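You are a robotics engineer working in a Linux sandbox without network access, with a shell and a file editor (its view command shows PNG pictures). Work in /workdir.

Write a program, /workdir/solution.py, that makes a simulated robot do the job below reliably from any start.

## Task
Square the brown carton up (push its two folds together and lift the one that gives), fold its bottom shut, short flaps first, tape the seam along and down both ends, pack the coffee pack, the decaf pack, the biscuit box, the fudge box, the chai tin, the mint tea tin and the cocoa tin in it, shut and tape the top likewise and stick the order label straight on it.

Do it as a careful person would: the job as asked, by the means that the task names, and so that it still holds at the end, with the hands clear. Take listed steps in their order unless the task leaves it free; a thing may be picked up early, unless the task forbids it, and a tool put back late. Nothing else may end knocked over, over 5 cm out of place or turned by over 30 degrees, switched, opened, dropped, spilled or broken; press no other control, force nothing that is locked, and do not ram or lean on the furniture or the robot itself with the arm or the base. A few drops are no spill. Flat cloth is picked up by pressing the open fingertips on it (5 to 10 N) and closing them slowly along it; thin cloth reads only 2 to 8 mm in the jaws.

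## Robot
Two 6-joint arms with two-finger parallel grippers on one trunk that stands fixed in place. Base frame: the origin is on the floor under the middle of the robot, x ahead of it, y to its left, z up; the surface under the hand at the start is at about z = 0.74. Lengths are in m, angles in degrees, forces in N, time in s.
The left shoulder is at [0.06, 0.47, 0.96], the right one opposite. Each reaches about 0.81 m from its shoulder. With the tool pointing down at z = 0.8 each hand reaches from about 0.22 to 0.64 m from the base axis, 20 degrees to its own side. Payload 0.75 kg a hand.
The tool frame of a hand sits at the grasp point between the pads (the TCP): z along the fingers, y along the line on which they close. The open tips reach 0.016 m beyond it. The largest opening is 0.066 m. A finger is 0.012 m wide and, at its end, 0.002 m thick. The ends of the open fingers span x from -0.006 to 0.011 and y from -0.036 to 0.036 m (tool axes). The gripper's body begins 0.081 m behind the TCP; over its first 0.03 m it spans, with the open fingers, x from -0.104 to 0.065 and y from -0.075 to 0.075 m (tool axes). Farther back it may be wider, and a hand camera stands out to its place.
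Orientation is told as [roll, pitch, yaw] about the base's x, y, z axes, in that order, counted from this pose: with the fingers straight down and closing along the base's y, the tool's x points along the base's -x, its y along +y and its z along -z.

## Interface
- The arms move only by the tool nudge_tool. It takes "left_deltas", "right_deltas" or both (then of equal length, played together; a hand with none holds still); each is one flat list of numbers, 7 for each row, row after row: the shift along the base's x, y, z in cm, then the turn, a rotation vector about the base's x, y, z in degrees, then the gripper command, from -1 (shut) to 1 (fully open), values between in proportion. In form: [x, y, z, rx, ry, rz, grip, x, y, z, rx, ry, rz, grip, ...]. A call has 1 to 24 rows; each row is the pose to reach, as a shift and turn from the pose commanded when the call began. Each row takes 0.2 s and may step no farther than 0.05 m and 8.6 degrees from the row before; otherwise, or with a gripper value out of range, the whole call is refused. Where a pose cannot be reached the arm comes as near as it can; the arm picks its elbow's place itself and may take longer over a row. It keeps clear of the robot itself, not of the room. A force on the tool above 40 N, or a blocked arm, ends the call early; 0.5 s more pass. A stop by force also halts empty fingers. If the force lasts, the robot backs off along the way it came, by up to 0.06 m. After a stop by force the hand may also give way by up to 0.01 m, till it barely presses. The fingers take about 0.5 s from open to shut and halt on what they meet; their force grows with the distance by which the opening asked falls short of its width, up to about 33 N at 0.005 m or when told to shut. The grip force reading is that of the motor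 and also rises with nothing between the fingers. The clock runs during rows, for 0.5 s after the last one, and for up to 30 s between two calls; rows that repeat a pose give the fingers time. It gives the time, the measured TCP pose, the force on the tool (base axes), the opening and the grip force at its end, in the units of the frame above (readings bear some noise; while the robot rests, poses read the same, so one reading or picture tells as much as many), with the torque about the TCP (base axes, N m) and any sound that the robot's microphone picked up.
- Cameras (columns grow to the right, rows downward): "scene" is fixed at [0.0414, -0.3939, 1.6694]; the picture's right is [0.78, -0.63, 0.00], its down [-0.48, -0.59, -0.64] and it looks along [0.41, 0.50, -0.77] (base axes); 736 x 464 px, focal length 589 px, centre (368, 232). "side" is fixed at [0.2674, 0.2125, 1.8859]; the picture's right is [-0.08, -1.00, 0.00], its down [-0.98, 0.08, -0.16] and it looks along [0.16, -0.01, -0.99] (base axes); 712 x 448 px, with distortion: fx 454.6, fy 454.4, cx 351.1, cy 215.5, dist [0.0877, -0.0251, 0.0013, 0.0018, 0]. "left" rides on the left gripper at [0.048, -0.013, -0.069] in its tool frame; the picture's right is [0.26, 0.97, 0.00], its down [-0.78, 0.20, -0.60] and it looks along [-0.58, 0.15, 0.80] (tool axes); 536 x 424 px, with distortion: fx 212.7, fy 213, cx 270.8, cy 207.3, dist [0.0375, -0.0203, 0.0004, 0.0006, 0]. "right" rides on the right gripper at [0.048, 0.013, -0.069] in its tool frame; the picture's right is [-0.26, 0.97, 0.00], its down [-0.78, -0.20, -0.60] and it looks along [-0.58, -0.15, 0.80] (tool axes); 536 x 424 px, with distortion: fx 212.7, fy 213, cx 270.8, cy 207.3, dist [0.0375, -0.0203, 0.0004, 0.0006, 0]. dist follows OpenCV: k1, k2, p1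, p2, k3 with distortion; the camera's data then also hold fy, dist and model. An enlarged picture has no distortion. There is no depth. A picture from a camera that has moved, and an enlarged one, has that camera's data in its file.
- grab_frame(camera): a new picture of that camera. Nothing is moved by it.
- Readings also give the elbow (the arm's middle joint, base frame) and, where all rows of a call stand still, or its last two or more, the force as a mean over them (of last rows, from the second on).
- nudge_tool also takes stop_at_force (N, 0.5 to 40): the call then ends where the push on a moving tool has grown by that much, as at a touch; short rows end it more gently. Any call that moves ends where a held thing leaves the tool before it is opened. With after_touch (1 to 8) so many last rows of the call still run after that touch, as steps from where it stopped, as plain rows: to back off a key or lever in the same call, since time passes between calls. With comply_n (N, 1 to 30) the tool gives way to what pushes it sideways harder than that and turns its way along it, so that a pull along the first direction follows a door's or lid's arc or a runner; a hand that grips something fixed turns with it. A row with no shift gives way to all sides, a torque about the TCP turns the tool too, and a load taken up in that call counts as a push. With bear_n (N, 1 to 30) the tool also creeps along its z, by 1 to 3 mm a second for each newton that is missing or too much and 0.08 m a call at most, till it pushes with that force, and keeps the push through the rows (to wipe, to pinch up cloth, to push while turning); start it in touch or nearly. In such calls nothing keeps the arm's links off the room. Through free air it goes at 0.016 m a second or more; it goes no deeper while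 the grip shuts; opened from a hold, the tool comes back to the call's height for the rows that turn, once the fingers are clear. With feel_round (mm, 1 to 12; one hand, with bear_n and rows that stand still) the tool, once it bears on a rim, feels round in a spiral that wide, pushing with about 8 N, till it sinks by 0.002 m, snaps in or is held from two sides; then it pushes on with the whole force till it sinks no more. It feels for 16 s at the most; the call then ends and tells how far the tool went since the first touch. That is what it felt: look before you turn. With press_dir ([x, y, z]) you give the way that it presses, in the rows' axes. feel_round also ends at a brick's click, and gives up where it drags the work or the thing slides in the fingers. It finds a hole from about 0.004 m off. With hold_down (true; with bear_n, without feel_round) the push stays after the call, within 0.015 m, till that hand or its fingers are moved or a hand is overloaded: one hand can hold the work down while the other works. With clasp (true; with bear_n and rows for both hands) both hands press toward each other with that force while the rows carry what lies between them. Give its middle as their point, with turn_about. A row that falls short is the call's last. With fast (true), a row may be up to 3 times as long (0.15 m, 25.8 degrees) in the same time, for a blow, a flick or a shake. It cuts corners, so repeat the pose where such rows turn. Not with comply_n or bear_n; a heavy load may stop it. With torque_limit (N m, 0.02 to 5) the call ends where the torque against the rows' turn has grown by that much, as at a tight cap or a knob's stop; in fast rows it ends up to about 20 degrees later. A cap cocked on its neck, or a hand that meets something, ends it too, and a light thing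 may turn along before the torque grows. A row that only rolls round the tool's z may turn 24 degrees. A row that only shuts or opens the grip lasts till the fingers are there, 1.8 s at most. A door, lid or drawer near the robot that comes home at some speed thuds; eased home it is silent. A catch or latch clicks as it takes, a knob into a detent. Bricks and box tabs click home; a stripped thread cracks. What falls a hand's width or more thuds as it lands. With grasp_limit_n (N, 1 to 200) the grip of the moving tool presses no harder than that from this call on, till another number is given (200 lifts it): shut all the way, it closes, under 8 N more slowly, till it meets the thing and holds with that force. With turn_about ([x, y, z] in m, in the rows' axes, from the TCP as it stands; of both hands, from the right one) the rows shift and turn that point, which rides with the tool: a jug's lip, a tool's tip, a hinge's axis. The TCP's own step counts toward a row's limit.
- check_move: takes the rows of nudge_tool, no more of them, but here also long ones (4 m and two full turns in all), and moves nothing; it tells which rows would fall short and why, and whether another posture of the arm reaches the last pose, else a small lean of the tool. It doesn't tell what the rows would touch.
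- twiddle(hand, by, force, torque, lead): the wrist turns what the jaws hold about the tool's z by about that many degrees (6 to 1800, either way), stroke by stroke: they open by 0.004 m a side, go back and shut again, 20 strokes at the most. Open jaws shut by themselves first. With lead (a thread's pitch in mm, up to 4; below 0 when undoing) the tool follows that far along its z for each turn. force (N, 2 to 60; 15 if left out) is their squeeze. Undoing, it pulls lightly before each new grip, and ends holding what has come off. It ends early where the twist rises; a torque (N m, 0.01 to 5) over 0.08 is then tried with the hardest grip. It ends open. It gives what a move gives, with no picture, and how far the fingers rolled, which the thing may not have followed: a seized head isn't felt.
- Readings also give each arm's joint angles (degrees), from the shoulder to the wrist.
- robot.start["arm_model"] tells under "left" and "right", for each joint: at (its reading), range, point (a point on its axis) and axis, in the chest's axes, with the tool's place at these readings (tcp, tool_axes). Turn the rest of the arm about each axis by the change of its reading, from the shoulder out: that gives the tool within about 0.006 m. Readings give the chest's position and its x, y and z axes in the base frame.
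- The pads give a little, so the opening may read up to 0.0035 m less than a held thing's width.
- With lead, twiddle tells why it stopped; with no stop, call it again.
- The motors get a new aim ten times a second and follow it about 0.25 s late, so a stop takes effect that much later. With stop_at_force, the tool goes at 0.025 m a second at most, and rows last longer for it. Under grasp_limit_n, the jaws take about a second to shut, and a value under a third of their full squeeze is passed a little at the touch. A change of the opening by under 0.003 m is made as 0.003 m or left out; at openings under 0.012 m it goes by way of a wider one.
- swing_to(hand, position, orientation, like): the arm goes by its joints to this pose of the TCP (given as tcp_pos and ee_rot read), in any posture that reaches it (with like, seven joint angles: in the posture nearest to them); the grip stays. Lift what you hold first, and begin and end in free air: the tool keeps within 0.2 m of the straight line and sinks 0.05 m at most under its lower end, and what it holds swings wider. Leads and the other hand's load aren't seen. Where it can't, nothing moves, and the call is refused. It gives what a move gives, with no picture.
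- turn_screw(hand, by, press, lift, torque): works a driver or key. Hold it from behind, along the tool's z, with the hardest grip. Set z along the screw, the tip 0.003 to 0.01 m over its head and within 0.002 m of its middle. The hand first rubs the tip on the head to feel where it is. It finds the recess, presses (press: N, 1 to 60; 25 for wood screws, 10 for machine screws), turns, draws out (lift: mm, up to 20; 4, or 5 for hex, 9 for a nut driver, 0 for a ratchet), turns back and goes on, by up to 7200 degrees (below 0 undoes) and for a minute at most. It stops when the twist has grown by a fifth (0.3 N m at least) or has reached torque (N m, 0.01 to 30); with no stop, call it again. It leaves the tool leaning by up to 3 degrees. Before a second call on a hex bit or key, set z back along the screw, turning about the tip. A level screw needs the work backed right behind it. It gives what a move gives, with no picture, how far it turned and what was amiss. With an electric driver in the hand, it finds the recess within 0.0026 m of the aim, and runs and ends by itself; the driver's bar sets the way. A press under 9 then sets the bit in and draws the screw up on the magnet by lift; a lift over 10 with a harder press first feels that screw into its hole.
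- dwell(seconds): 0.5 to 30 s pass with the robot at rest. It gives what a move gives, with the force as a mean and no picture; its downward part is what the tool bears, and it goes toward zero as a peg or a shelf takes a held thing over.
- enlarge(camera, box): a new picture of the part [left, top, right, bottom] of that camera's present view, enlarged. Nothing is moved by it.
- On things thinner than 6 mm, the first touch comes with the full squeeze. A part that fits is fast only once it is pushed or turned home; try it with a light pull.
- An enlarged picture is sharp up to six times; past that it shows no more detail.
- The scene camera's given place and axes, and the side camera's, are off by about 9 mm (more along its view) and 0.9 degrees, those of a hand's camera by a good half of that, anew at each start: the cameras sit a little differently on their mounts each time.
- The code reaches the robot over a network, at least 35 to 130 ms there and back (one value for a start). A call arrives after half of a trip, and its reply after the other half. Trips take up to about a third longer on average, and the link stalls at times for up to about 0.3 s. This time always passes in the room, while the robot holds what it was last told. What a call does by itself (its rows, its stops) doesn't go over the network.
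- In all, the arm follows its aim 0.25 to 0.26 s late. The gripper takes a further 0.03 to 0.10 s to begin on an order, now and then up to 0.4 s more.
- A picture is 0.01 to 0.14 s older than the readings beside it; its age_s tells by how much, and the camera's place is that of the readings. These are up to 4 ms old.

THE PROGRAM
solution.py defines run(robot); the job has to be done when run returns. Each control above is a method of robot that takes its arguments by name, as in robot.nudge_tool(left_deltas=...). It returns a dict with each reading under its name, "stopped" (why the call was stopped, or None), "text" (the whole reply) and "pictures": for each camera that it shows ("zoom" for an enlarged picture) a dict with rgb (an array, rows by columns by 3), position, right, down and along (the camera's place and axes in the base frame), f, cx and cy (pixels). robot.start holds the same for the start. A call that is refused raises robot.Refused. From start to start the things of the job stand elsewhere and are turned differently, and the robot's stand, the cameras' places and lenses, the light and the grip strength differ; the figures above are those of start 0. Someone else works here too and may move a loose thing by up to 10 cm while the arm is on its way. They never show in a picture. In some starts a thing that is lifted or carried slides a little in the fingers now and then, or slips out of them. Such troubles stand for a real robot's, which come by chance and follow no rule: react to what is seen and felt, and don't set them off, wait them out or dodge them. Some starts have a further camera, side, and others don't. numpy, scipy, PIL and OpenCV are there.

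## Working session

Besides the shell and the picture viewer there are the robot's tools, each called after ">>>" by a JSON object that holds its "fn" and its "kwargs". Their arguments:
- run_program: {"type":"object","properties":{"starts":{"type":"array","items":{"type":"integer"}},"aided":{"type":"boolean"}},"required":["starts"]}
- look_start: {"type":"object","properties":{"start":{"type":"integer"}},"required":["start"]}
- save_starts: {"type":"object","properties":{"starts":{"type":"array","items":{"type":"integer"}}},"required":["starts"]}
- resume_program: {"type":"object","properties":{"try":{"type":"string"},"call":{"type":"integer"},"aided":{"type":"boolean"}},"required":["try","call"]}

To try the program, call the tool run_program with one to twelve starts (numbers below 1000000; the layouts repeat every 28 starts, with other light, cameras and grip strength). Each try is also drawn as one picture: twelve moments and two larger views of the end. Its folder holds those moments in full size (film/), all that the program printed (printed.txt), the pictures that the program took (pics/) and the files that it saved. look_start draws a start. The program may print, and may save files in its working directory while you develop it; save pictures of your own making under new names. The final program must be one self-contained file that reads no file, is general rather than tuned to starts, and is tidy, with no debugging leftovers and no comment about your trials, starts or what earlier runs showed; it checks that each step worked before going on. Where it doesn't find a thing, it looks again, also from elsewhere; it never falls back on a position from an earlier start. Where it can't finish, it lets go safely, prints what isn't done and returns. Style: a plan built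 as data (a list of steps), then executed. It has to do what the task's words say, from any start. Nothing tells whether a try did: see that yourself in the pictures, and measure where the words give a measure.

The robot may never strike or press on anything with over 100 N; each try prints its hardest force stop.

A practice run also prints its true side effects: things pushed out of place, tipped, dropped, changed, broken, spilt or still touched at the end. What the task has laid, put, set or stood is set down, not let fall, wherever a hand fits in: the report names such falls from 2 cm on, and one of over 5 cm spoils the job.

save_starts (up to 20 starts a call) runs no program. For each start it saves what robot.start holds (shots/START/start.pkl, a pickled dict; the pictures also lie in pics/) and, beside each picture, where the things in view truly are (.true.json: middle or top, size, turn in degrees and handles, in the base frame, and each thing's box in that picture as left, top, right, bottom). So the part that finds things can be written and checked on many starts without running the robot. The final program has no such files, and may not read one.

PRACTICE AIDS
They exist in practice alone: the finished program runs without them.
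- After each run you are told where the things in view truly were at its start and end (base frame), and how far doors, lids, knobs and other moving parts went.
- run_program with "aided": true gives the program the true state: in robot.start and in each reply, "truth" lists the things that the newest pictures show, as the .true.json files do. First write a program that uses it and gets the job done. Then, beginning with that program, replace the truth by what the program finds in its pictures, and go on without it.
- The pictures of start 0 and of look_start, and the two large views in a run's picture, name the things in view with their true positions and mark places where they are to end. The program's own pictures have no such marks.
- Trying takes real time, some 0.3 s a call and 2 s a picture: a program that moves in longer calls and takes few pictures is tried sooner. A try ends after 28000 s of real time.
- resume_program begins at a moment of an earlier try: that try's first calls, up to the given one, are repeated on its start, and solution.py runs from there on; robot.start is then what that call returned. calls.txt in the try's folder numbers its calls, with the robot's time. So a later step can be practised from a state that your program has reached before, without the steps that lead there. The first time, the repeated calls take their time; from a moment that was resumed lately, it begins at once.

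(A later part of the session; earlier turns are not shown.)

```bash
cd /workdir; cat src/see.py
```

```text
# ---------------------------------------------------------------- pictures

TABLE = 0.74


class View:
    """A picture with the camera that took it."""

    def __init__(self, data, arm=None):
        self.rgb = np.ascontiguousarray(data["rgb"])
        R = np.column_stack([data["right"], data["down"], data["along"]])
        self.pose = self.told = Pose(data["position"], Rotation.from_matrix(R).as_matrix())
        self.K = np.array([[data["f"], 0, data["cx"]], [0, data.get("fy", data["f"]), data["cy"]], [0, 0, 1.0]])
        self.dist = np.array(data.get("dist", np.zeros(5)), float)
        self.size = np.array(self.rgb.shape[1::-1])
        self.clear = np.ones(self.rgb.shape[:2], bool)
        self.arm, self.masks = arm, {}
        if arm:
            self.joints = arm.joints
            self.in_hand = arm.told.inv() @ self.told
            self.tool = arm.chain(arm.joints)[2].inv() @ arm.told
            self.place()

    def place(self):
        """Puts a hand camera where the arm's calibration says it was."""
        arm = self.arm
        self.pose = arm.chain(self.joints + arm.offsets)[2] @ self.tool @ arm.lens @ self.in_hand

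    def grey(self):
        """Samples of the table's colour."""
        grid = np.array([[x, y, TABLE] for x in np.arange(0.3, 0.62, 0.01) for y in np.arange(-0.6, 0.6, 0.01)])
        rgb = self.at(self.rgb, self.project(grid[self.sees(grid)])).astype(float)
        return rgb[(rgb.min(1) > 0.75 * rgb.max(1)) & (rgb.max(1) > 45)]

    def balance(self, grey):
        """Scales the colours so that the table is 1 in each."""
        self.light = cv2.GaussianBlur((self.rgb / grey).astype(np.float32), (0, 0), 0.7)
        self.hsv = cv2.cvtColor(self.light, cv2.COLOR_RGB2HSV)

    def at(self, picture, pixels):
        px = np.clip(pixels.astype(int), 0, self.size - 1)
        return picture[px[:, 1], px[:, 0]]

    def sees(self, points, margin=2):
        c, px = self.pose.inv() @ points, self.project(points)
        ahead = c[:, 2] > 0.55 * np.hypot(c[:, 0], c[:, 1]) + 0.01
        return ahead & np.all((px > margin) & (px < self.size - margin), 1) & self.at(self.clear, px)

    def project(self, points):
        c = self.pose.inv() @ np.atleast_2d(points)
        depth = np.maximum(c[:, 2], 1e-3)
        x, y = c[:, 0] / depth, c[:, 1] / depth
        k1, k2, p1, p2, k3 = self.dist
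        r2 = np.minimum(x * x + y * y, 3.0)
        g = 1 + r2 * (k1 + r2 * (k2 + r2 * k3))
        u = x * g + 2 * p1 * x * y + p2 * (r2 + 2 * x * x)
        v = y * g + 2 * p2 * x * y + p1 * (r2 + 2 * y * y)
        return np.column_stack([u * self.K[0, 0] + self.K[0, 2], v * self.K[1, 1] + self.K[1, 2]])

    def sights(self, pixels):
        """The directions of pixels, in the camera's axes."""
        if not len(pixels):
            return np.zeros((0, 3))
        n = cv2.undistortPoints(np.asarray(pixels, float).reshape(-1, 1, 2), self.K, self.dist).reshape(-1, 2)
        return units(np.column_stack([n, np.ones(len(n))]))


def units(v):
    return v / np.linalg.norm(v, axis=-1, keepdims=True)


class Colour:
    """A hue with the saturation and brightness (the table's is 1) that go with it."""

    def __init__(self, hue, spread, saturation, brightness=(0.15, 9.0), tint=None):
        self.hue, self.spread, self.saturation, self.brightness = hue, spread, saturation, brightness
        rgb = cv2.cvtColor(np.float32([[[hue, 1, 1]]]), cv2.COLOR_HSV2RGB)[0, 0]
        self.tint = np.float32(unit(rgb - rgb.mean()) if tint is None else tint)

    def mask(self, view, pale=False):
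        """Where a picture shows it; a pale face, seen aslant, counts only if that is asked for."""
        least = min(self.saturation[0], 0.33) if pale else self.saturation[0]
        if (self, least) not in view.masks:
            h, s, v = cv2.split(view.hsv)
            view.masks[self, least] = ((np.abs(wrap(h - self.hue)) <= self.spread) & (s >= least) & (s <= self.saturation[1])
                                       & (v >= self.brightness[0]) & (v <= self.brightness[1]))
        return view.masks[self, least]


CARD = Colour(32, 11, (0.24, 0.66))
VIVID = Colour(0, 180, (0.35, 1))
ROLL = Colour(31, 11, (0.33, 1))
RED = Colour(3, 11, (0.36, 1))
BLACK = Colour(0, 180, (0, 0.4), (0, 0.55), tint=-np.ones(3) / 6)
DARK = Colour(0, 180, (0, 0.4), (0, 0.4))
WHITE = Colour(0, 180, (0, 0.25), (1.15, 9), tint=np.ones(3) / 6)

# ---------------------------------------------------------------- shapes


def block(size, at=(0, 0, 0), rounded=0.0):
    """The corners of a block that stands on the point given."""
    signs = np.array([[a, b, c] for a in (-1, 1) for b in (-1, 1) for c in (-1, 1)])
    cuts = 0.586 * rounded * (1 - np.eye(3)) if rounded else np.zeros((1, 3))
    return np.vstack([signs * (np.array(size) / 2 - cut) for cut in cuts]) + at + Z * size[2] / 2


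def drum(radius, height, at):
    return np.array([heading(a) * radius + Z * z for a in range(0, 360, 15) for z in (0, height)]) + at


def edges_of(points):
    """The edges of a convex body: for each, its two ends and the normals of its two faces."""
    hull = ConvexHull(points)
    normal = hull.equations[:, :3]
    return np.array([[*points[np.delete(corners, k)], normal[i], normal[j]]
                     for i, corners in enumerate(hull.simplices) for k, j in enumerate(hull.neighbors[i])
                     if i < j and normal[i] @ normal[j] < 0.999])


def border(a, b, face, outward):
    """The free edge of a thin sheet."""
    return [a, b, face, unit(0.05 * outward - face)]


class Thing:
    """A rigid thing of coloured parts, [(colour, edges), ...].

    It is searched for by blocks, [(colour, size, foot), ...], and kept clear of by its bulk, (size, foot);
    in a hand, by balls that cover it.
    """

    def __init__(self, name, parts, blocks, period=180, bulk=None):
        self.name, self.parts, self.blocks, self.period = name, parts, blocks, period
        self.size, self.foot = map(np.array, bulk or blocks[0][1:])
        self.state = self.pose = None
        self.pieces, self.on_table, self.has_fallen = [self], True, False
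        self.weight, self.centre, self.contact = 0.8, Z * self.size[2] / 2, np.zeros(3)
        self.balls = np.array([[*self.centre + x * (self.size[0] - self.size[1]) * X, 0.03] for x in (-0.5, 0, 0.5)])

    def arrange(self, state):
        """Stands it on the table at (x, y, yaw), or as much higher as a fourth number says."""
        self.state = np.array(state, float)
        self.pose = Pose(vec(*state[:2], TABLE + sum(state[3:])), rot(Z, state[2]))

    def tip(self):
        """Lays a packet or a tin on its side, or back on its bottom."""
        (colour, edges), (length, width, height) = self.parts[0], self.size
        self.size, self.centre, self.period = vec(length, height, width), Z * width / 2, 90 if length == height else 180
        self.parts = [(colour, edges[..., [0, 2, 1]] + np.outer([1, 1, 0, 0], [0, -height / 2, width / 2]))]
        self.blocks = [(colour, self.size, self.foot)]

    def bulk(self):
        return [(self.pose @ Pose(self.foot + Z * self.size[2] / 2), self.size)] if self.pose and self.on_table else []

    def gap(self, point):
        """How far from a point its bulk lies, seen from above."""
        return norm(np.maximum(np.abs(self.pose.inv() @ vec(*point[:2], TABLE) - self.foot) - self.size / 2, 0)[:2])

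    def shadow(self, view):
        return np.zeros(view.clear.shape, bool)


def place_of(pose):
    return vec(*pose.p[:2], math.degrees(math.atan2(pose.R[1, 0], pose.R[0, 0])))


def packet(name, size, colour, rounded=0.0):
    return Thing(name, [(colour, edges_of(block(size, rounded=rounded)))], [(colour, size, (0, 0, 0))])


def tin(name, colour):
    shape = np.vstack([block((0.0454, 0.0454, 0.001)), block((0.0474, 0.0474, 0.0001), (0, 0, 0.0357))])
    return Thing(name, [(colour, edges_of(shape))], [(colour, (0.048, 0.048, 0.036), (0, 0, 0))], 90)


def goods():
    return [packet("coffee pack", (0.095, 0.048, 0.034), BLACK, 0.006),
            packet("decaf pack", (0.095, 0.048, 0.034), Colour(223, 14, (0.42, 1)), 0.0065),
            packet("biscuit box", (0.1, 0.045, 0.03), Colour(43, 7, (0.62, 1))),
            packet("fudge box", (0.075, 0.045, 0.028), Colour(338, 12, (0.28, 0.8))),
            tin("chai tin", RED),
            tin("mint tea tin", Colour(115, 30, (0.22, 1))),
            tin("cocoa tin", Colour(22, 7, (0.55, 1)))]


def flat_carton():
    """The flat carton about its middle: the flaps' edges lie along y, the folds along x."""
    edges = [border(vec(0.137 * s, -0.202, 0.0138), vec(0.137 * s, 0.032, 0.0138), Z, s * X) for s in (-1, 1)]
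    for y, low, high in ((-0.204, 0.006, 0.0138), (0.203, 0.0005, 0.008)):
        edges += [[vec(-0.045, y, z), vec(0.045, y, z), face, Y * np.sign(y)] for z, face in ((low, -Z), (high, Z))]
        edges += [[vec(0.055 * s, y - 0.001 * np.sign(y), z), vec(0.128 * s, y - 0.001 * np.sign(y), z), face, Y * np.sign(y)]
                  for s in (-1, 1) for z, face in ((low, -Z), (high, Z))]
    return Thing("flat carton", [(CARD, np.array(edges))], [(CARD, (0.272, 0.407, 0.004), (0, 0, 0.006))])


class Gun(Thing):
    """The tape gun, about the middle of its outline as it lies on its side: x runs from the handle to the roller."""

    def __init__(self):
        handle, roll = (RED, (0.1305, 0.022, 0.03), (-0.08825, -0.017, 0.014)), (0.036, 0.0085, 0.005)
        parts = [(RED, block(*handle[1:], 0.006)), (ROLL, drum(0.054, 0.048, roll)), (RED, drum(0.0357, 0.001, roll + 0.0474 * Z))]
        super().__init__("tape gun", [(colour, edges_of(shape)) for colour, shape in parts],
                         [handle, (RED, (0.06, 0.06, 0.002), (*roll[:2], 0.052))], 360, ((0.307, 0.125, 0.058), (0, 0, 0)))
        crown = np.array([edge for edge in self.parts[1][1] if edge[:2, 1].min() > 0.02])
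        self.upright = False
        self.other_looks = [self.parts[0], (ROLL, crown)], [(RED, (0.1305, 0.03, 0.01), (-0.086, 0, 0.015)), (ROLL, (0.105, 0.05, 0.02), (0.035, 0, 0.055))]
        self.weight, self.centre, self.contact = 5.5, vec(0.025, -0.005, 0.029), vec(0.1415, -0.0505, 0.029)
        self.balls = np.array([[x, -0.017, 0.029, 0.02] for x in (-0.14, -0.11, -0.08)]
                              + [[0.036, 0.0085, 0.029, 0.06], [0.095, -0.025, 0.029, 0.035], [0.138, -0.044, 0.029, 0.032]])

    def arrange(self, state):
        super().arrange(state)
        if self.upright:
            self.pose = self.pose @ Pose((0, 0.029, 0.0457), rot(Y, -6.7) @ rot(X, 90))

    def tip(self):
        """Stands it on its roller and the end of its handle, or lays it back on its side."""
        self.upright = not self.upright
        (self.parts, self.blocks), self.other_looks = self.other_looks, (self.parts, self.blocks)


def order_label(height=0.075):
    """The label, so high over the table, with the bulk of its feeder: x runs from its free end inward."""
    size, foot = (0.114, 0.076, 0.0002), (0, 0, height)
    label = Thing("order label", [(WHITE, edges_of(block(size, foot)))], [(WHITE, size, foot)], 180, ((0.15, 0.11, height), (0.018, 0, 0)))
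    label.weight, label.balls = 0.0, np.array([[0, 0, height - drop, 0.045] for drop in (0.015, 0.05)])
    return label


LENGTH, WIDTH, FLAP, BOARD = 0.24, 0.17, 0.086, 0.0035
SPANS, HINGES = vec(WIDTH, LENGTH, WIDTH, LENGTH), vec(0.047, 0.051, 0.047, 0.051)  # of the walls toward +x, +y, -x and -y
PANELS = np.column_stack([np.r_[SPANS + 2 * BOARD, SPANS - 0.006, SPANS - 0.006], np.full(12, BOARD), np.r_[2 * HINGES, np.full(8, FLAP)]])
SEAM = np.array([[x, 0, BOARD / 2] for x in np.linspace(-0.11, 0.11, 23)])
FLAT = 2  # the angle between the walls of the flat carton
SHEAR, LOWER, UPPER, SHORT, LONG = 3, [4, 5, 6, 7], [8, 9, 10, 11], [8, 10], [9, 11]  # places in the carton's state


class Carton:
    """Four walls and eight flaps; its x runs along the long walls, its z along the tube.

    Its state holds x, y, yaw, the angle between the walls and how far each flap is folded in. Lying, it is
    placed by the wall that it lies on, else by its middle. A flap has the same number as a piece and in the state.
    """

    name = "carton"

    def __init__(self):
        self.pieces = [Thing("panel", [(CARD, edges_of(block(size)))], [(CARD, size, (0, 0, 0))]) for size in PANELS]
        self.state = self.pose = None
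        self.lying = self.on_table = True

    def arrange(self, state):
        self.state = np.array(state, float)
        facing, across = heading(90 - state[SHEAR]), heading(180 - state[SHEAR])
        outward = np.tile([facing, Y, -facing, -Y], (3, 1))
        middles = np.tile([X * LENGTH, across * WIDTH, -X * LENGTH, -across * WIDTH], (3, 1)) / 2 + outward * BOARD / 2
        folds = np.radians(np.r_[np.zeros(4), state[4:]])[:, None]
        up = np.repeat([Z, -Z, Z], 4, 0) * np.cos(folds) - outward * np.sin(folds)
        along = np.cross(Z, outward)
        R = rot(Z, state[2]) @ (np.column_stack([Y, Z, X]) if self.lying else np.eye(3))
        axes = R @ np.stack([along, np.cross(up, along), up], 2)
        feet = (middles + np.r_[-HINGES, -HINGES, HINGES][:, None] * Z) @ R.T
        corners = feet[:, None] + (np.array([[-0.5, 0, 0], [0.5, 0, 0], [0.5, 0, 1], [-0.5, 0, 1]]) * PANELS[:, None]) @ axes.transpose(0, 2, 1)
        lowest = (corners[..., 2].min(1) - np.abs(axes[:, 2, 1]) * BOARD / 2).min()
        self.pose = Pose(vec(*(state[:2] - self.lying * (R @ middles[3])[:2]), TABLE - lowest), R)
        self.corners = corners + self.pose.p
        for piece, foot, own in zip(self.pieces, feet, axes):
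            piece.pose = Pose(self.pose.p + foot, own)

    def expect(self, places, values):
        state = self.state.copy()
        state[places] = values
        self.arrange(state)

    @property
    def ground(self):
        """The frame on the table by which it is placed."""
        return Pose(vec(*self.state[:2], TABLE), rot(Z, self.state[2]))

    @property
    def top(self):
        """The frame in the middle between the upper long flaps' hinges."""
        return self.pose @ Pose(Z * HINGES[1])

    def bulk(self):
        return [block for piece in self.pieces for block in piece.bulk()] if self.on_table else []

    def shadow(self, view, shrink=1):
        """Where a picture, made so many times smaller, should show it."""
        mask = np.zeros(view.size[::-1] // shrink, np.uint8)
        for corners in view.project(self.corners.reshape(-1, 3)).reshape(-1, 4, 2):
            cv2.fillConvexPoly(mask, np.int32(16 * np.clip(corners / shrink - 0.5, -1500, 1500)), 1, shift=4)
        return mask > 0


# ---------------------------------------------------------------- fitting


def solve(misses, x, sigma, soft, rounds=4, likely=None):
    """Makes the misses small, paying little heed to those well over `soft`; x keeps within about sigma of what is likely."""
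    likely, x = x if likely is None else likely, np.array(x, float)
    for _ in range(rounds):
        r = misses(x)
        J = np.column_stack([(misses(x + 1e-3 * step) - r) / 1e-3 for step in np.diag(sigma)])
        weight = 0.25 / (soft ** 2 + r ** 2)
        step = np.linalg.solve(J.T @ (J * weight[:, None]) + np.eye(len(x)), -J.T @ (weight * r) - (x - likely) / sigma)
        x += step * sigma
        if np.abs(step).max() < 0.003:
            break
    return x, misses(x)


def trace(view, thing, reach, covered=None):
    """Finds a thing's outline within so many pixels of where it should be, but where other pieces cover the background.

    Gives rows of (sight, edge's start, edge's end), and for how many it looked.
    """
    found, sought = [np.zeros((0, 3, 3))], 0
    eye = thing.pose.inv() @ view.pose.p
    for colour, edges in thing.parts:
        a, b, one, other = edges.transpose(1, 0, 2)
        rim = np.sum(one * (eye - a), 1) * np.sum(other * (eye - a), 1) < 0
        a, b, out = a[rim], b[rim], (one + other)[rim]
        across = units(np.cross(a - eye, b - eye))
        flip = (np.sum(across * out, 1) < 0)[:, None]
        a, b, across = np.where(flip, b, a), np.where(flip, a, b), np.where(flip, -across, across)
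        length = view.K[0, 0] * np.linalg.norm(units(a - eye) - units(b - eye), axis=1)
        count = np.where(length < 3, 0, np.ceil(np.sqrt(length / 2))).astype(int)
        if not count.sum():
            continue
        which = np.repeat(np.arange(len(a)), count)
        points = a[which] + (b - a)[which] * np.concatenate([(np.arange(n) + 1) / (n + 1) for n in count])[:, None]
        px = view.project(thing.pose @ points)
        normal = units(view.project(thing.pose @ (points + 1e-4 * across[which])) - px + 1e-9)
        open_to_view = view.sees(thing.pose @ points, 5) & view.at(view.clear, px + 3 * normal)
        if covered is not None:
            open_to_view &= ~(view.at(covered, px + 2.5 * normal) | view.at(covered, px + 6 * normal))
        steps = np.arange(-reach - 3, reach + 3.1, 0.5)
        line = np.float32(px[:, None] + steps[:, None] * normal[:, None] - 0.5)
        tint = cv2.remap(view.light, line[..., 0], line[..., 1], cv2.INTER_LINEAR) @ colour.tint
        fall = np.minimum(tint[:, 3:-9], tint[:, 1:-11] + 0.05) - np.maximum(tint[:, 9:-3], tint[:, 12:])
        best, rows = 6 + np.argmax(fall * (1 - 0.2 * np.abs(steps[6:-6]) / reach), 1), np.arange(len(px))
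        near = tint[rows[:, None], best[:, None] + np.arange(-4, 5)]
        slope = np.maximum(-np.diff(near, axis=1), 0) ** 2 + 1e-12
        px = px + normal * (steps[best] + slope @ np.arange(-1.75, 1.8, 0.5) / slope.sum(1))[:, None]
        own = colour.mask(view, pale=True)
        open_to_view &= view.at(view.clear, px + 3 * normal)
        if colour is not BLACK:
            open_to_view &= ~view.at(DARK.mask(view), px + 3 * normal)
        ok = open_to_view & (fall[rows, best - 6] > 0.045) & (view.at(own, px - 1.5 * normal) | view.at(own, px - 2.5 * normal))
        found.append(np.stack([view.sights(px[ok]), a[which][ok], b[which][ok]], 1))
        sought += open_to_view.sum()
    return np.concatenate(found), sought


def off_edge(view, thing, traced):
    """By how many pixels traced points lie outside the thing's edges."""
    eye = thing.pose.inv() @ view.pose
    across = units(np.cross(traced[:, 1] - eye.p, traced[:, 2] - eye.p))
    return view.K[0, 0] * np.sum(across * (traced[:, 0] @ eye.R.T), 1)


def paint(views, colour, heights, cells):
    """For places on the table: 1 where the views agree on a body of this colour between two heights, -1 where on none."""
    votes, weights = 0.0, 0.1
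    for view in views:
        mask = cv2.morphologyEx(colour.mask(view).astype(np.uint8), cv2.MORPH_CLOSE, np.ones((5, 5))) > 0
        levels = [np.column_stack([cells, np.full(len(cells), TABLE + z)]) for z in heights]
        seen = np.array([view.sees(points) for points in levels])
        filled = np.all(~seen | [view.at(mask, view.project(points)) for points in levels], 0)
        steep = np.maximum(units(view.pose.p - levels[0])[:, 2], 0) ** 2
        weight = steep * np.where(filled, seen.mean(0), 1.0)
        votes, weights = votes + weight * (2.0 * filled - 1), weights + weight
    return votes / weights


def search(views, thing, area, avoid=(), cell=0.004):
    """The likeliest place (x, y, yaw) of a thing within an area (two corners), and how well it fits, from 0 to 1."""
    reach = max(norm(np.abs(foot[:2]) + np.array(size[:2]) / 2) for _, size, foot in thing.blocks) + 0.015
    half = math.ceil(reach / cell)
    xs, ys = (np.arange(low - half * cell, high + half * cell, cell) for low, high in zip(*area))
    cells = np.stack(np.meshgrid(xs, ys, indexing="ij"), -1)
    maps = [np.float32(paint(views, colour, (foot[2] + 0.25 * size[2], foot[2] + size[2]), cells.reshape(-1, 2))).reshape(cells.shape[:2])
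            for colour, size, foot in thing.blocks]
    free = np.ones(cells.shape[:2], bool)
    for at, radius in avoid:
        free &= np.linalg.norm(cells - at[:2], axis=-1) > radius
    local = np.stack(np.meshgrid(*[np.arange(-half, half + 1) * cell] * 2, indexing="ij"), -1)
    best = (None, -np.inf)
    for yaw in np.arange(-thing.period / 2, thing.period / 2, min(15.0, 0.6 / reach)):
        fit = 0.0
        for (_, size, foot), painted in zip(thing.blocks, maps):
            beyond = (np.abs(local @ rot(Z, yaw)[:2, :2] - foot[:2]) - np.array(size[:2]) / 2).max(-1)
            core, ring = (beyond < 0) & (beyond > -0.03), (beyond > 0.002) & (beyond < 0.012)
            fit = fit + cv2.filter2D(painted, -1, np.float32(core / core.sum() - ring / ring.sum()), borderType=cv2.BORDER_CONSTANT)
        fit = np.where(free, fit / 2 / len(maps), -1)[half:-half, half:-half]
        i, j = np.unravel_index(np.argmax(fit), fit.shape)
        if fit[i, j] > best[1]:
            best = (vec(*cells[i + half, j + half], yaw), float(fit[i, j]))
    return best


def refine(views, thing, sigma=(0.05, 0.05, 10)):
    """Fits a thing's state, where sigma lets it vary, to its outline; gives the share of the outline in view that fits."""
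    sigma, state = np.array(sigma, float), thing.state.copy()
    free = sigma > 0
    likely = state[free]
    for reach, soft in ((9, 3.0), (5, 1.2), (3, 0.6)):
        shadows = [thing.shadow(view) for view in views]
        traces = [(view, piece, *trace(view, piece, reach, covered)) for view, covered in zip(views, shadows) for piece in thing.pieces]
        if sum(len(t[2]) for t in traces) < 8:
            return 0.0

        def misses(x):
            state[free] = x
            thing.arrange(state)
            return np.concatenate([off_edge(*t[:3]) for t in traces if len(t[2])])
        left = solve(misses, state[free], sigma[free], soft, likely=likely)[1]
    rim = max(2, 0.5 / norm(views[0].pose.p - thing.pose.p))  # from close by, a rounded edge shows pale
    return float(np.sum((left > -rim) & (left < 2)) / (sum(t[3] for t in traces) + 3))


def climb(score, state, sigma):
    """Steps a state, by ever smaller shares of sigma, to where the score is greatest."""
    best = score(state)
    for size in (1, 0.5, 0.25, 0.12):
        before = -np.inf
        while best > before:
            before = best
            for step in size * np.diag(sigma)[sigma > 0]:
                best, state = max([(best, state)] + [(score(trial), trial) for trial in (state + step, state - step)], key=lambda t: t[0])
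    return state


def match(views, carton, sigma, lookalikes):
    """Lays the carton over the card that the views show, from afar; gives the share of it in view that shows as card.

    What lies within the points of a lookalike doesn't count.
    """
    likely, maps = carton.state, []
    for view in views:
        card = CARD.mask(view)
        shown = np.float32(np.where(card, 1, -1) * (view.clear & (card | ~(BLACK.mask(view) | VIVID.mask(view)))))
        for points in lookalikes:
            if view.sees(points).any():
                cv2.fillConvexPoly(shown, cv2.convexHull(np.int32(np.clip(view.project(points), -1500, 1500))), 0)
        area = (4 * norm(view.pose.p - carton.pose.p) / view.K[0, 0]) ** 2
        maps.append(area * cv2.resize(shown, tuple(view.size // 4), interpolation=cv2.INTER_AREA))
    under = lambda: np.concatenate([shown[carton.shadow(view, 4)] for view, shown in zip(views, maps)])

    def score(state):
        carton.arrange(state)
        return under().sum() - np.repeat([2e-4, 5e-4], [4, 8]) @ (np.abs(state - likely) / np.maximum(sigma, 1e-9))
    state = climb(score, likely, sigma * (np.arange(12) < 3))
    for flap in LONG + SHORT if sigma[UPPER].any() else []:
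        state = max((np.where(np.arange(12) == flap, fold, state) for fold in (state[flap], 0, 30, 60, 90)), key=score)
    carton.arrange(climb(score, state, sigma))
    return float(np.maximum(under(), 0).sum() / (np.abs(under()).sum() + 1e-4))


def taped_share(views, top, line):
    """The share of some points in the top's frame that show tape: it is redder than the card on both sides."""
    def redness(view, side):
        rgb = np.mean([view.at(view.light, view.project(top @ (np.array(line) + y * Y))) for y in side + np.linspace(-0.008, 0.008, 5)], 0)
        return np.log((rgb[:, 0] + 0.01) / (rgb[:, 1] + 0.01))
    shown = [view.sees(top @ line) & (redness(view, 0) > np.maximum(redness(view, 0.048), redness(view, -0.048)) + 0.055) for view in views]
    return float(np.mean(np.any(shown, 0)))
```

```bash
cd /workdir; cat src/fold.py
```

```text
# ---------------------------------------------------------------- the job: the carton


def on_flap(top, outward, along, fold, radius, off=0.0):
    """A point on an upper flap's outer face, or so far off it, and that face's normal; `outward` tells which flap."""
    hinge = outward * (vec(LENGTH, WIDTH, 0) + BOARD) / 2 + along + Z * (HINGES[int(outward[1] != 0)] - HINGES[1])
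    c, s = math.cos(math.radians(fold)), math.sin(math.radians(fold))
    normal = outward * c + Z * s
    return top @ (hinge + radius * (Z * c - outward * s) + (BOARD + off) * normal), top.R @ normal


def pinch(flap, along, depth, skew, roll):
    """The tool pose that has a flap between the pads, so far from its free edge."""
    return flap.pose @ Pose((along, 0, FLAP - depth), tool_axes(rot(Y, skew) @ -Z, roll * Y))


def at_fold(carton, shear, forward, up=0.0, width=0.066):
    """The right hand's pose, leaning forward, with its outer fingertip at the lying carton's fold that gives."""
    fold = vec(0, -0.117, 0.003 + up) - WIDTH * rot(X, -shear) @ Y
    return carton.ground @ fingertip(fold, rot(X, np.interp(shear, [10, 90], [15, 40])) @ tool_axes(lean(forward, 0), Y), -width / 2)


def at_fence(carton, shear, x):
    """The left hand's pose with its fingertips against the lying carton's other fold, so far along it."""
    up = np.interp(shear, [62, 100], [0, 0.065])
    axes = tool_axes(lean(np.interp(shear, [30, 62, 100], [18, 24, 58]), -90), Y)
    return carton.ground @ fingertip(vec(x, 0.124 - up / math.tan(math.radians(shear)), 0.004 + up), axes, -0.004)


def way_up(carton):
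    """The poses by which the lying tube comes to stand on the work spot."""
    end = Pose(vec(*SPOT, TABLE + HINGES[1] + FLAP), np.column_stack([Y, X, -Z]))
    half = vec(LENGTH / 2 + BOARD, WIDTH / 2 + BOARD, HINGES[1] + FLAP)
    poses = [carton.pose.toward(end, t) for t in np.linspace(0, 1, 17)]
    return [Pose(vec(*pose.p[:2], TABLE + np.abs(pose.R[2]) @ half + 0.04), pose.R) for pose in poses] + [end]


FENCE_PLACES, FOLD_LEANS = (0, -0.015, 0.015, -0.03, 0.03), (0, 8, 15, 22, 30, 38)


class Folder(Eyes):
    """Squares, moves, folds and turns the carton."""

    def lean_for_fold(self):
        return best_of([(less(ease(self.right, [at_fold(self.carton, shear, forward) for shear in (FLAT, 60, 133)], enough=5), abs(forward - 8) / 10), forward)
                        for forward in FOLD_LEANS], "reach the carton's fold")

    def spare_at_folds(self):
        """The degrees that the two arms have to spare at the flat carton's folds, and the millimetres of room round the right hand."""
        carton, room = self.carton, self.rig.clearance(self.right, 0.066, self.obstacles(self.carton)[1:])
        left = max(min(self.left.slack(at_fence(carton, shear, x)) for shear in (FLAT, 100)) for x in FENCE_PLACES)
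        right = max(min(self.right.slack(at_fold(carton, shear, forward)) for shear in (FLAT, 60, 133)) for forward in FOLD_LEANS)
        return vec(left, right, right > 1 and 1000 * room(at_fold(carton, FLAT, self.lean_for_fold()).shifted(-0.026 * carton.ground.R[:, 1])))

    def handy_place(self):
        """The flat carton's state at a place nearby where it can be squared and stood up; by choice, where it lies."""
        carton, known, across, options = self.carton, self.carton.state, self.carton.ground.R[:2, 1], []
        outline = lambda: np.linspace(carton.corners, np.roll(carton.corners, 1, 1), 5).reshape(-1, 3)
        for forth, aside, share in product((0, 0.03, -0.03, 0.06), np.arange(0, 0.09, 0.008), (0, 0.5, 1)):
            carton.arrange(np.r_[known[:2] + forth * X[:2] + aside * across, known[2] * (1 - share), known[3:]])
            spare, stays = self.spare_at_folds(), not (forth or aside or share)
            if np.all(spare > (6, 3, 3)) and (stays or gap_to(self.gun.bulk() + self.label.bulk(), outline()) > 0.005):
                options.append((np.minimum(spare, (16, 6, 14)).sum() - math.hypot(forth, aside) / 0.01 - abs(share * known[2]) / 8, carton.state))
            if stays and options and self.can_stand(known):
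                return known
        place = next((state for _, state in sorted(options, key=lambda option: -option[0])[:60] if self.can_stand(state)), known)
        carton.arrange(known)
        return place

    def can_stand(self, state):
        """Whether the carton could be stood up once it is squared from this state, also if that leaves it a little off."""
        def can(nearer, turn):
            self.carton.arrange(np.r_[state[:3] + (-nearer, 0, turn), 88, state[4:]])
            return any(self.holds_to_stand())
        always = can(0, 0) and can(0.012, 3) and can(0.012, -3)
        self.carton.arrange(state)
        return always

    def slide_flat(self, place):
        """Slides the flat carton to a place, under a fingertip of each hand."""
        rig, left, right, carton = self.rig, self.left, self.right, self.carton
        moves = lambda: [carton.ground.toward(Pose(vec(*place[:2], TABLE), rot(Z, place[2])), t) @ carton.ground.inv() for t in np.linspace(0, 1, 4)]
        for item in self.goods.values():
            if gap_to(carton.bulk(), np.vstack([move.inv() @ item.pose @ block(item.size) for move in moves()])) < 0.005:
                self.fetch(item)

        def plan():
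            options, room = [], rig.clearance(left, 0.008, self.obstacles(carton)[1:])
            for x, y, tilt in product((0, 0.04, -0.04, -0.08), (0.07, 0.095), (18, 30, 42)):
                pose = carton.ground @ fingertip(vec(x, y, 0.0105), tool_axes(lean(tilt, -90), Y), -0.004)
                options.append((less(ease(left, [pose.shifted(0.066 * Z)] + [move @ pose for move in moves()], room), abs(x) / 0.04 + tilt / 20), pose))
            poses = {left: best_of(options, "slide the carton"),
                     right: at_fold(carton, FLAT, self.lean_for_fold(), 0.004).shifted(0.07 * carton.ground.R[:, 1])}
            return {arm: [pose.shifted(0.066 * Z)] for arm, pose in poses.items()}, poses

        ways = {arm: [move @ pose for move in moves()] for arm, pose in self.approach(carton, plan).items()}
        drag = lambda way: np.outer([0, 1, 1, 1], 1.5 * unit(way[-1].p - way[0].p + 1e-6)) - 4 * Z
        rig.follow({arm: [way[0].shifted(0.012 * Z)] for arm, way in ways.items()}, speed=0.05, grips={left: jaws(0.008)}, grasp_limit_n=200)
        rig.follow(ways, speed=0.04, loads={arm: drag(way) for arm, way in ways.items()}, touching=self.arms)
        rig.follow({arm: [arm.aim.shifted(0.07 * Z)] for arm in self.arms})
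        carton.arrange(place)
        self.watch()

    def free_folds(self):
        for _ in range(3):
            place = self.handy_place() if self.carton.state[SHEAR] < 6 else self.carton.state
            if np.all(place == self.carton.state):
                return
            self.slide_flat(place)

    def square(self):
        """Pushes the flat carton's folds together, raises the one that gives and creases the tube open.

        It gives only to a push between its two layers, so the fingertips find their height from the table.
        On the way up the right jaws narrow, till they sit on the corner and can press it down.
        """
        rig, left, right, carton = self.rig, self.left, self.right, self.carton
        first = FLAT if carton.state[SHEAR] < 6 else min(carton.state[SHEAR], 80)
        width = lambda shear: np.interp(shear, [max(first, 30), max(first + 10, 70)], [0.066, 0.014])
        straddle = lambda shear, forward, up=0.0: at_fold(carton, shear, forward, up, width(shear))
        fence = partial(at_fence, carton)
        stand = lambda x: fence(first, x).shifted(0.008 * carton.ground.R[:, 1] + 0.003 * Z)

        def places():
            room = rig.clearance(left, 0.008, self.obstacles(carton)[1:])
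            return [(less(ease(left, [stand(x), fence(100, x)], room), 100 * abs(x)), x) for x in FENCE_PLACES]

        def plan():
            x, forward, across = best_of(places(), "hold the carton's fold"), self.lean_for_fold(), carton.ground.R[:, 1]
            return {left: [stand(x).shifted(0.075 * Z)], right: [straddle(first, forward).shifted(0.07 * Z - 0.026 * across)]}, (x, forward)

        def squeeze(*shears):
            """Takes the fingers along with the folds; gives how far they are apart in the end."""
            rig.follow({left: [fence(s, x) for s in shears], right: [straddle(s, forward, up) for s in shears]}, speed=0.07, touching=self.arms,
                       grips={right: [jaws(width(s)) for s in shears]},
                       loads={left: [-0.85 * (push(s) @ across) * across - np.interp(s, [55, 62], [4, 0]) * Z for s in shears],
                              right: [push(s) for s in shears]})
            return norm(left.pose @ vec(0.0025, 0, 0.016) - right.pose @ vec(0.0025, -0.033, 0.016))

        for item in sorted(self.goods.values(), key=lambda item: item.gap(stand(0).p))[:2]:
            if all(score is None for score, _ in places()):
                self.fetch(item)
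        x, forward = self.approach(carton, plan)
        across, up = carton.ground.R[:, 1], (0.001, 0.0025, -0.0005)[self.attempt % 3] if first == FLAT else 0.0
        ready = {left: stand(x), right: straddle(first, forward).shifted(-0.026 * across)}
        push = lambda s: (carton.ground.R @ unit(LENGTH * Y + WIDTH * rot(X, -s) @ Y) * np.interp(s, [FLAT, 5, 10, 20, 45, 90], [6, 21, 21, 15, 8, 3])
                          - np.interp(s, [80, 100], [0, 6]) * Z)
        rig.grip(left, 0.008, grasp_limit_n=200)
        rig.follow({arm: [pose.shifted(0.01 * Z)] for arm, pose in ready.items()}, speed=0.1)
        rig.settle(left, right, within=0.003)
        rig.follow({arm: [pose] for arm, pose in ready.items()}, speed=0.05, touching=self.arms)
        if first == FLAT:
            rig.follow({left: [ready[left].shifted(-0.005 * Z)], right: [ready[right].shifted(-0.011 * Z)]},
                       loads=dict.fromkeys(self.arms, -2 * Z), speed=0.03, touching=self.arms)
            up += (right.pose @ vec(0.0025, -0.033, 0.016))[2] - TABLE - 0.006 * math.sin(math.radians(forward))
            for gap in (0.026, 0.02, 0.014, 0.008):
                rig.move(right, straddle(first, forward, up).shifted(-gap * across), speed=0.03)
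            carton.expect([0, 1], carton.state[:2] + 0.008 * across[:2])  # the left fingertip keeps its hold on the table
        rig.follow({left: [fence(first, x)], right: [straddle(first, forward, up)]}, loads={left: -4 * Z}, speed=0.03, touching=self.arms)
        apart = squeeze(first, first)
        if first == FLAT and not 0.005 < apart - squeeze(5, 10, 20, 30) < 0.026:
            squeeze(20, 10, first)
            rig.follow({arm: [pose, pose.shifted(0.08 * Z)] for arm, pose in ready.items()}, touching=self.arms)
            raise Failed("the fold doesn't give")
        squeeze(*[s for s in (10, 20, 30, 40, 50, 55, 62, 70, 80, 90, 100) if s > (30 if first == FLAT else first)])
        rig.push(left, left.aim.shifted(0.02 * across), left.aim.shifted(0.14 * across + 0.06 * Z), speed=0.2)
        rig.push(right, *[straddle(s, forward) for s in (110, 120, 133)], load=[push(s) for s in (110, 120, 133)], speed=0.07)
        rig.wait(8)
        rig.push(right, *[straddle(s, forward) for s in (125, 115, 105, 95, 85)], load=np.outer([-5, -5, -4, -2, 0], Z), speed=0.08)
        rig.move(right, right.aim.back(0.06))
        carton.expect(SHEAR, 88)
        self.watch()

    def is_square(self):
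        return abs(self.carton.state[SHEAR] - 90) < 10

    def holds(self, manners, way):
        """The free ways to pinch a flap and take the carton through some poses: (score, (arm, first pose, pose)).

        A manner is (cost, arm, flap, how far the pinch may bend it at first, along, depth, skew, roll).
        """
        rig, carton, blocks = self.rig, self.carton, self.obstacles(self.carton)
        for cost, arm, number, bend, *manner in manners:
            flap = carton.pieces[number]
            pose = pinch(flap, *manner)
            first, poses = pose.turned(flap.pose.R[:, 0], bend), [place @ carton.pose.inv() @ pose for place in way]
            score = ease(arm, [first.back(0.06).shifted(0.02 * Z), first] + poses + [poses[-1].back(0.06)], enough=4)
            beside = [block for piece in carton.pieces[4:] if piece is not flap for block in piece.bulk()]
            if score and ease(arm, [first], rig.clearance(arm, 0.045, beside)) and ease(arm, poses, rig.clearance(arm, 0.045, blocks)):
                yield score - cost, (arm, first, pose)

    def carry_by_flap(self, holds, way, what):
        """Pinches a flap by the best of the holds that one function gives, and takes the carton along the way that another gives."""
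        rig, carton = self.rig, self.carton

        def plan():
            arm, first, _ = choice = best_of(holds(), what)
            return {arm: [first.back(0.045).shifted(0.02 * Z)]}, choice

        arm, first, pose = self.approach(carton, plan)
        rig.move(arm, first, speed=0.08, grip=jaws(0.045))
        if rig.grip(arm, 0, grasp_limit_n=200) < 0.0008:
            raise Failed("the flap isn't between the fingers")
        rig.push(arm, *[place @ carton.pose.inv() @ pose for place in way()], speed=0.1, spin=35)
        rig.grip(arm, 0.04, hold=2)
        rig.move(arm, arm.aim.back(0.06))

    def holds_to_stand(self):
        return self.holds([(abs(skew - 30) / 10 + 80 * along - bend / 4, arm, LOWER[1], bend, -arm.side * along, 0.012, -arm.side * skew, roll)
                           for arm, bend, along, skew, roll in product(self.arms, (0, -8, -14), (0, 0.025, 0.06), (30, 45), (1, -1))], way_up(self.carton))

    def stand_up(self):
        """Stands the tube on the work spot with its bottom flaps up."""
        carton = self.carton
        self.carry_by_flap(self.holds_to_stand, partial(way_up, carton), "stand the carton up")
        carton.lying = False
        carton.arrange(np.r_[SPOT, 90, 90, np.zeros(8)])
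        self.watch()

    def is_standing(self):
        return not self.carton.lying

    def shift(self, yaw, lift):
        """Brings the carton onto the work spot at a yaw, by an upright long flap."""
        carton = self.carton
        end = lambda: Pose(vec(*SPOT, carton.pose.p[2]), rot(Z, yaw))
        way = lambda: [carton.pose.toward(end(), t).shifted(lift * Z) for t in np.linspace(0, 1, 7)] + [end()]
        for _ in range(4):
            if carton.pose.is_near(end(), 0.015, 5) or self.are_folded(LONG, 25):
                return
            manners = [(abs(skew) / 20 + abs(carton.state[flap]) / 3, arm, flap, 0, 0, 0.016, skew, roll)
                       for arm, flap, skew, roll in product(self.arms, LONG, (0, -20, 20, -35, 35), (1, -1))]
            self.carry_by_flap(lambda: self.holds(manners, way()), way, "move the carton")
            carton.expect([0, 1, 2], [*SPOT, yaw])
            self.watch()
        raise Failed("the carton doesn't get to the work spot")

    def fold_short(self, most, slants):
        """Folds both short flaps in, past level, and holds them there till the creases keep them down."""
        rig, carton = self.rig, self.carton

        def hand(arm, fold, off=0.0):
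            top = carton.top.turned(Z, 180 * (carton.state[2] < 0))
            point, normal = on_flap(top, arm.side * X, -0.042 * Y, fold, 0.055, off)
            slant = np.tan(np.radians([np.interp(fold, [0, most], slants), 25]))
            return fingertip(point, top.R @ tool_axes(-vec(arm.side * slant[0], slant[1], 1), X)), normal

        def sweep(folds, force):
            rig.follow({arm: [hand(arm, fold)[0] for fold in folds] for arm in self.arms}, speed=0.08, touching=self.arms,
                       loads={arm: [-force(fold) * hand(arm, fold)[1] for fold in folds] for arm in self.arms})

        first = lambda: min(0, *carton.state[SHORT])
        self.approach(carton, lambda: ({arm: [hand(arm, first(), 0.03)[0].shifted(0.06 * Z)] for arm in self.arms}, None))
        rig.follow({arm: [arm.aim] * 3 + [hand(arm, first(), 0.014)[0]] for arm in self.arms}, grips=dict.fromkeys(self.arms, -1), grasp_limit_n=200)
        rig.settle(*self.arms, within=0.003)
        sweep(np.linspace(first(), most, 14), lambda fold: np.interp(fold, [0, 70], [0, 6.5]))
        rig.wait(8)
        sweep(np.linspace(most - 15, most / 2, 5), lambda fold: np.interp(fold, [most / 2 + 15, most - 15], [0, 3]))
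        rig.follow({arm: [arm.aim.shifted(0.14 * Z)] for arm in self.arms})
        carton.expect(SHORT, 0.61 * most)
        self.watch()

    def are_folded(self, flaps, least):
        return self.carton.state[flaps].min() > least

    def trap_short(self):
        """Wedges the springy short flaps down and folds one long flap over them, which then keeps them in."""
        rig, left, right, carton = self.rig, self.left, self.right, self.carton
        wedge = lambda: carton.top @ fingertip(vec(0.052, 0.015, -0.008), rot(Y, -20) @ tool_axes(lean(12, 90), -X), -0.034)

        def hand(fold):
            pose = max((fingertip(vec(0.097, (WIDTH + BOARD) / 2, 0.055), tool_axes(lean(45, 180), roll * Y)) for roll in (1, -1)), key=lambda p: p.R[2, 0])
            return carton.top @ pose.turned(X, fold, Y * (WIDTH + BOARD) / 2)

        first = lambda: hand(carton.state[LONG[0]])
        self.approach(carton, lambda: ({left: [wedge().shifted(0.14 * Z)], right: [first().back(0.065)]}, None))
        rig.follow({left: [wedge().shifted(0.06 * Z)], right: [first()]}, speed=0.08, grips={right: jaws(0.033)})
        if rig.grip(right, 0, grasp_limit_n=200) < 0.0008:
            raise Failed("the flap isn't between the fingers")
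        rig.push(left, wedge(), load=-3 * Z)
        rig.push(right, *map(hand, (10, 20, 30, 45)), load=-4 * Z, spin=25)
        rig.push(left, wedge().shifted(0.14 * Z), wedge().shifted(0.15 * Z + 0.1 * Y), speed=0.12)
        rig.push(right, hand(55), hand(70), load=-4 * Z, spin=25)
        rig.wait(4)
        rig.push(right, hand(55), hand(40), spin=25)
        rig.grip(right, 0.033, hold=2)
        rig.move(right, hand(40).back(0.07))
        carton.expect(LONG[0], 40)
        self.watch()

    def fold_long(self):
        """Folds both long flaps shut; the left hand stays on them, a finger on each.

        Stiff flaps are folded together, each backing the other; one that is creased is pinned down first.
        """
        rig, left, right, carton = self.rig, self.left, self.right, self.carton

        def hand(arm, share, off=0.0):
            first = carton.state[LONG[arm is right]]
            fold = np.interp(share, [0, 1], [np.interp(first, [-90, 0, 8, 48], [-90, 0, 0, 38]), 90])
            point, normal = on_flap(carton.top, arm.side * Y, X * (-0.027 if arm is left else -0.05), fold, np.interp(fold, [0, 45], [0.076, 0.064]), off)
            axes = carton.top.R @ tool_axes(lean(45 if arm is left else 52, -90 * arm.side), -X)
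            return fingertip(point, axes, -0.033 * (arm is left)), normal * np.clip(0.2 + 4.5 * share, 0, 1)

        def sweep(shares, forces):
            rig.follow({arm: [hand(arm, share)[0] for share in shares[arm]] for arm in self.arms}, speed=0.06, touching=self.arms,
                       loads={arm: [-force * hand(arm, share)[1] for share in shares[arm]] for arm, force in zip(self.arms, forces)})

        self.approach(carton, lambda: ({arm: [hand(arm, 0, 0.04)[0].shifted(0.04 * Z)] for arm in self.arms}, None))
        rig.follow({arm: [arm.aim] * 2 + [hand(arm, 0, 0.014)[0]] for arm in self.arms}, grips={right: -1}, grasp_limit_n=200)
        rig.settle(left, right, within=0.003)
        before, shares = carton.pose, np.linspace(0, 1, 10)
        if carton.state[LONG[0]] > 20:
            sweep({left: shares, right: [0]}, (7, 0))
            sweep({left: [1], right: shares}, (14, 7))
        else:
            sweep({left: shares, right: shares}, (7, 7))
        pivot = left.aim @ vec(0.0025, -0.033, 0.016)
        way = [left.aim.turned(carton.top.R[:, 1], 7, pivot).turned(Z, turn, pivot) for turn in (0, 13, 26, 38)] + [left.aim.turned(Z, 38, pivot)]
        rig.push(left, *way, load=np.outer([-7, -7, -7, -7, -15], Z), spin=25)
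        self.holding = left.aim
        rig.move(right, right.aim.shifted(0.015 * Z), right.aim.back(0.12).shifted(0.03 * Z))
        carton.expect(UPPER, 90)
        self.watch(right)
        if not (self.are_folded(LONG, 80) and before.is_near(carton.pose, 0.02, 6)):
            raise Failed("a long flap isn't held down")

    def tilt_between(self, views):
        """By how much the carton between the shut fingertips has rolled past upright, by the outline of its long walls."""
        points, shown = [], []
        for view in views:
            wall = Pose(view.arm.pose @ vec(0.0025, 0, 0.016), self.carton.pose.R)
            pixels, tip, eye = np.array(list(product(*[range(3, n, 6) for n in view.size]))), view.project(wall.p)[0], wall.inv() @ view.pose
            sights = view.sights(pixels) @ eye.R.T
            fingers = view.at(BLACK.mask(view), pixels) | (pixels[:, 1] > tip[1] + 0.35 * np.abs(pixels[:, 0] - tip[0]))
            shown.append(np.where(view.at(CARD.mask(view), pixels), 1, fingers - 1) * (sights[:, 1] * eye.p[1] < 0))
            points.append(eye.p - sights * eye.p[1] / sights[:, 1:2])
        points, shown, half = np.vstack(points), np.concatenate(shown), vec(LENGTH / 2 + BOARD, 1, HINGES[1] + FLAP / 2)
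        fit = lambda tilt, slid: shown[np.all(np.abs(points @ rot(Y, -tilt) - vec(0.01, 0, slid)) < half, 1)].sum()
        return max((fit(tilt, slid), tilt) for tilt, slid in product(range(-50, 120, 4), (0.005, 0.012, 0.019)))[1]

    def turn_over(self):
        """Takes the carton between two fingertips below its middle, so that its weight helps as they roll it over, and sets it down.

        It slips round them by chance, so they look how it hangs and roll it upright; lower down, the table keeps it so.
        """
        rig, carton = self.rig, self.carton

        def hand(arm, x, height, roll, off=0.0):
            along = lean(79, -90 * arm.side)
            axes = tool_axes(along, rot(along, roll * arm.side) @ (-arm.side * X))
            return carton.pose @ fingertip(vec(x, arm.side * (WIDTH / 2 + BOARD + off), TABLE + height - carton.pose.p[2]), axes)

        def go(*way, force=6.0, **options):
            rig.follow({arm: [hand(arm, *point) for point in way] for arm in self.arms}, speed=0.1, touching=self.arms,
                       loads={arm: -arm.side * force * carton.pose.R[:, 1] for arm in self.arms}, **options)

        self.approach(carton, lambda: ({arm: [hand(arm, 0.012, 0.15, -55, 0.06)] for arm in self.arms}, None))
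        rig.follow({arm: [arm.aim] * 3 + [hand(arm, 0.012, 0.101, -55, 0.012)] for arm in self.arms}, grips=dict.fromkeys(self.arms, -1), grasp_limit_n=200)
        rig.settle(*self.arms)
        go((0.012, 0.101, -55), hold=1)
        go((0.012, 0.21, -55))
        roll = 90
        go((0.027, 0.21, 20), (0.042, 0.21, roll), hold=2)
        for _ in range(4):
            tilt = self.tilt_between([rig.look(arm) for arm in self.arms])
            if abs(tilt + 8) < 15:
                break
            roll = np.clip(roll - tilt - 8, -10, 140)
            go((0.042, 0.21, roll), hold=2)
        go((-0.02, 0.17, roll), (-0.02, 0.132, roll), (-0.018, 0.115, 130), (-0.014, 0.0905, 130))
        go((-0.014, 0.0905, 130, 0.005), (-0.014, 0.11, 130, 0.04), (-0.014, 0.16, 130, 0.06), force=0.0)

    def is_open_side_up(self):
        """Whether the carton stands with its taped side out of sight."""
        carton = self.carton
        carton.expect(LOWER + UPPER, [90] * 4 + [0] * 4)
        if taped_share(self.watch(), carton.top.shifted((FLAP - BOARD) * Z), SEAM) > 0.5:
            carton.expect(LOWER + UPPER, [0] * 4 + [90] * 4)
        return not self.are_folded(LONG, 45)
```

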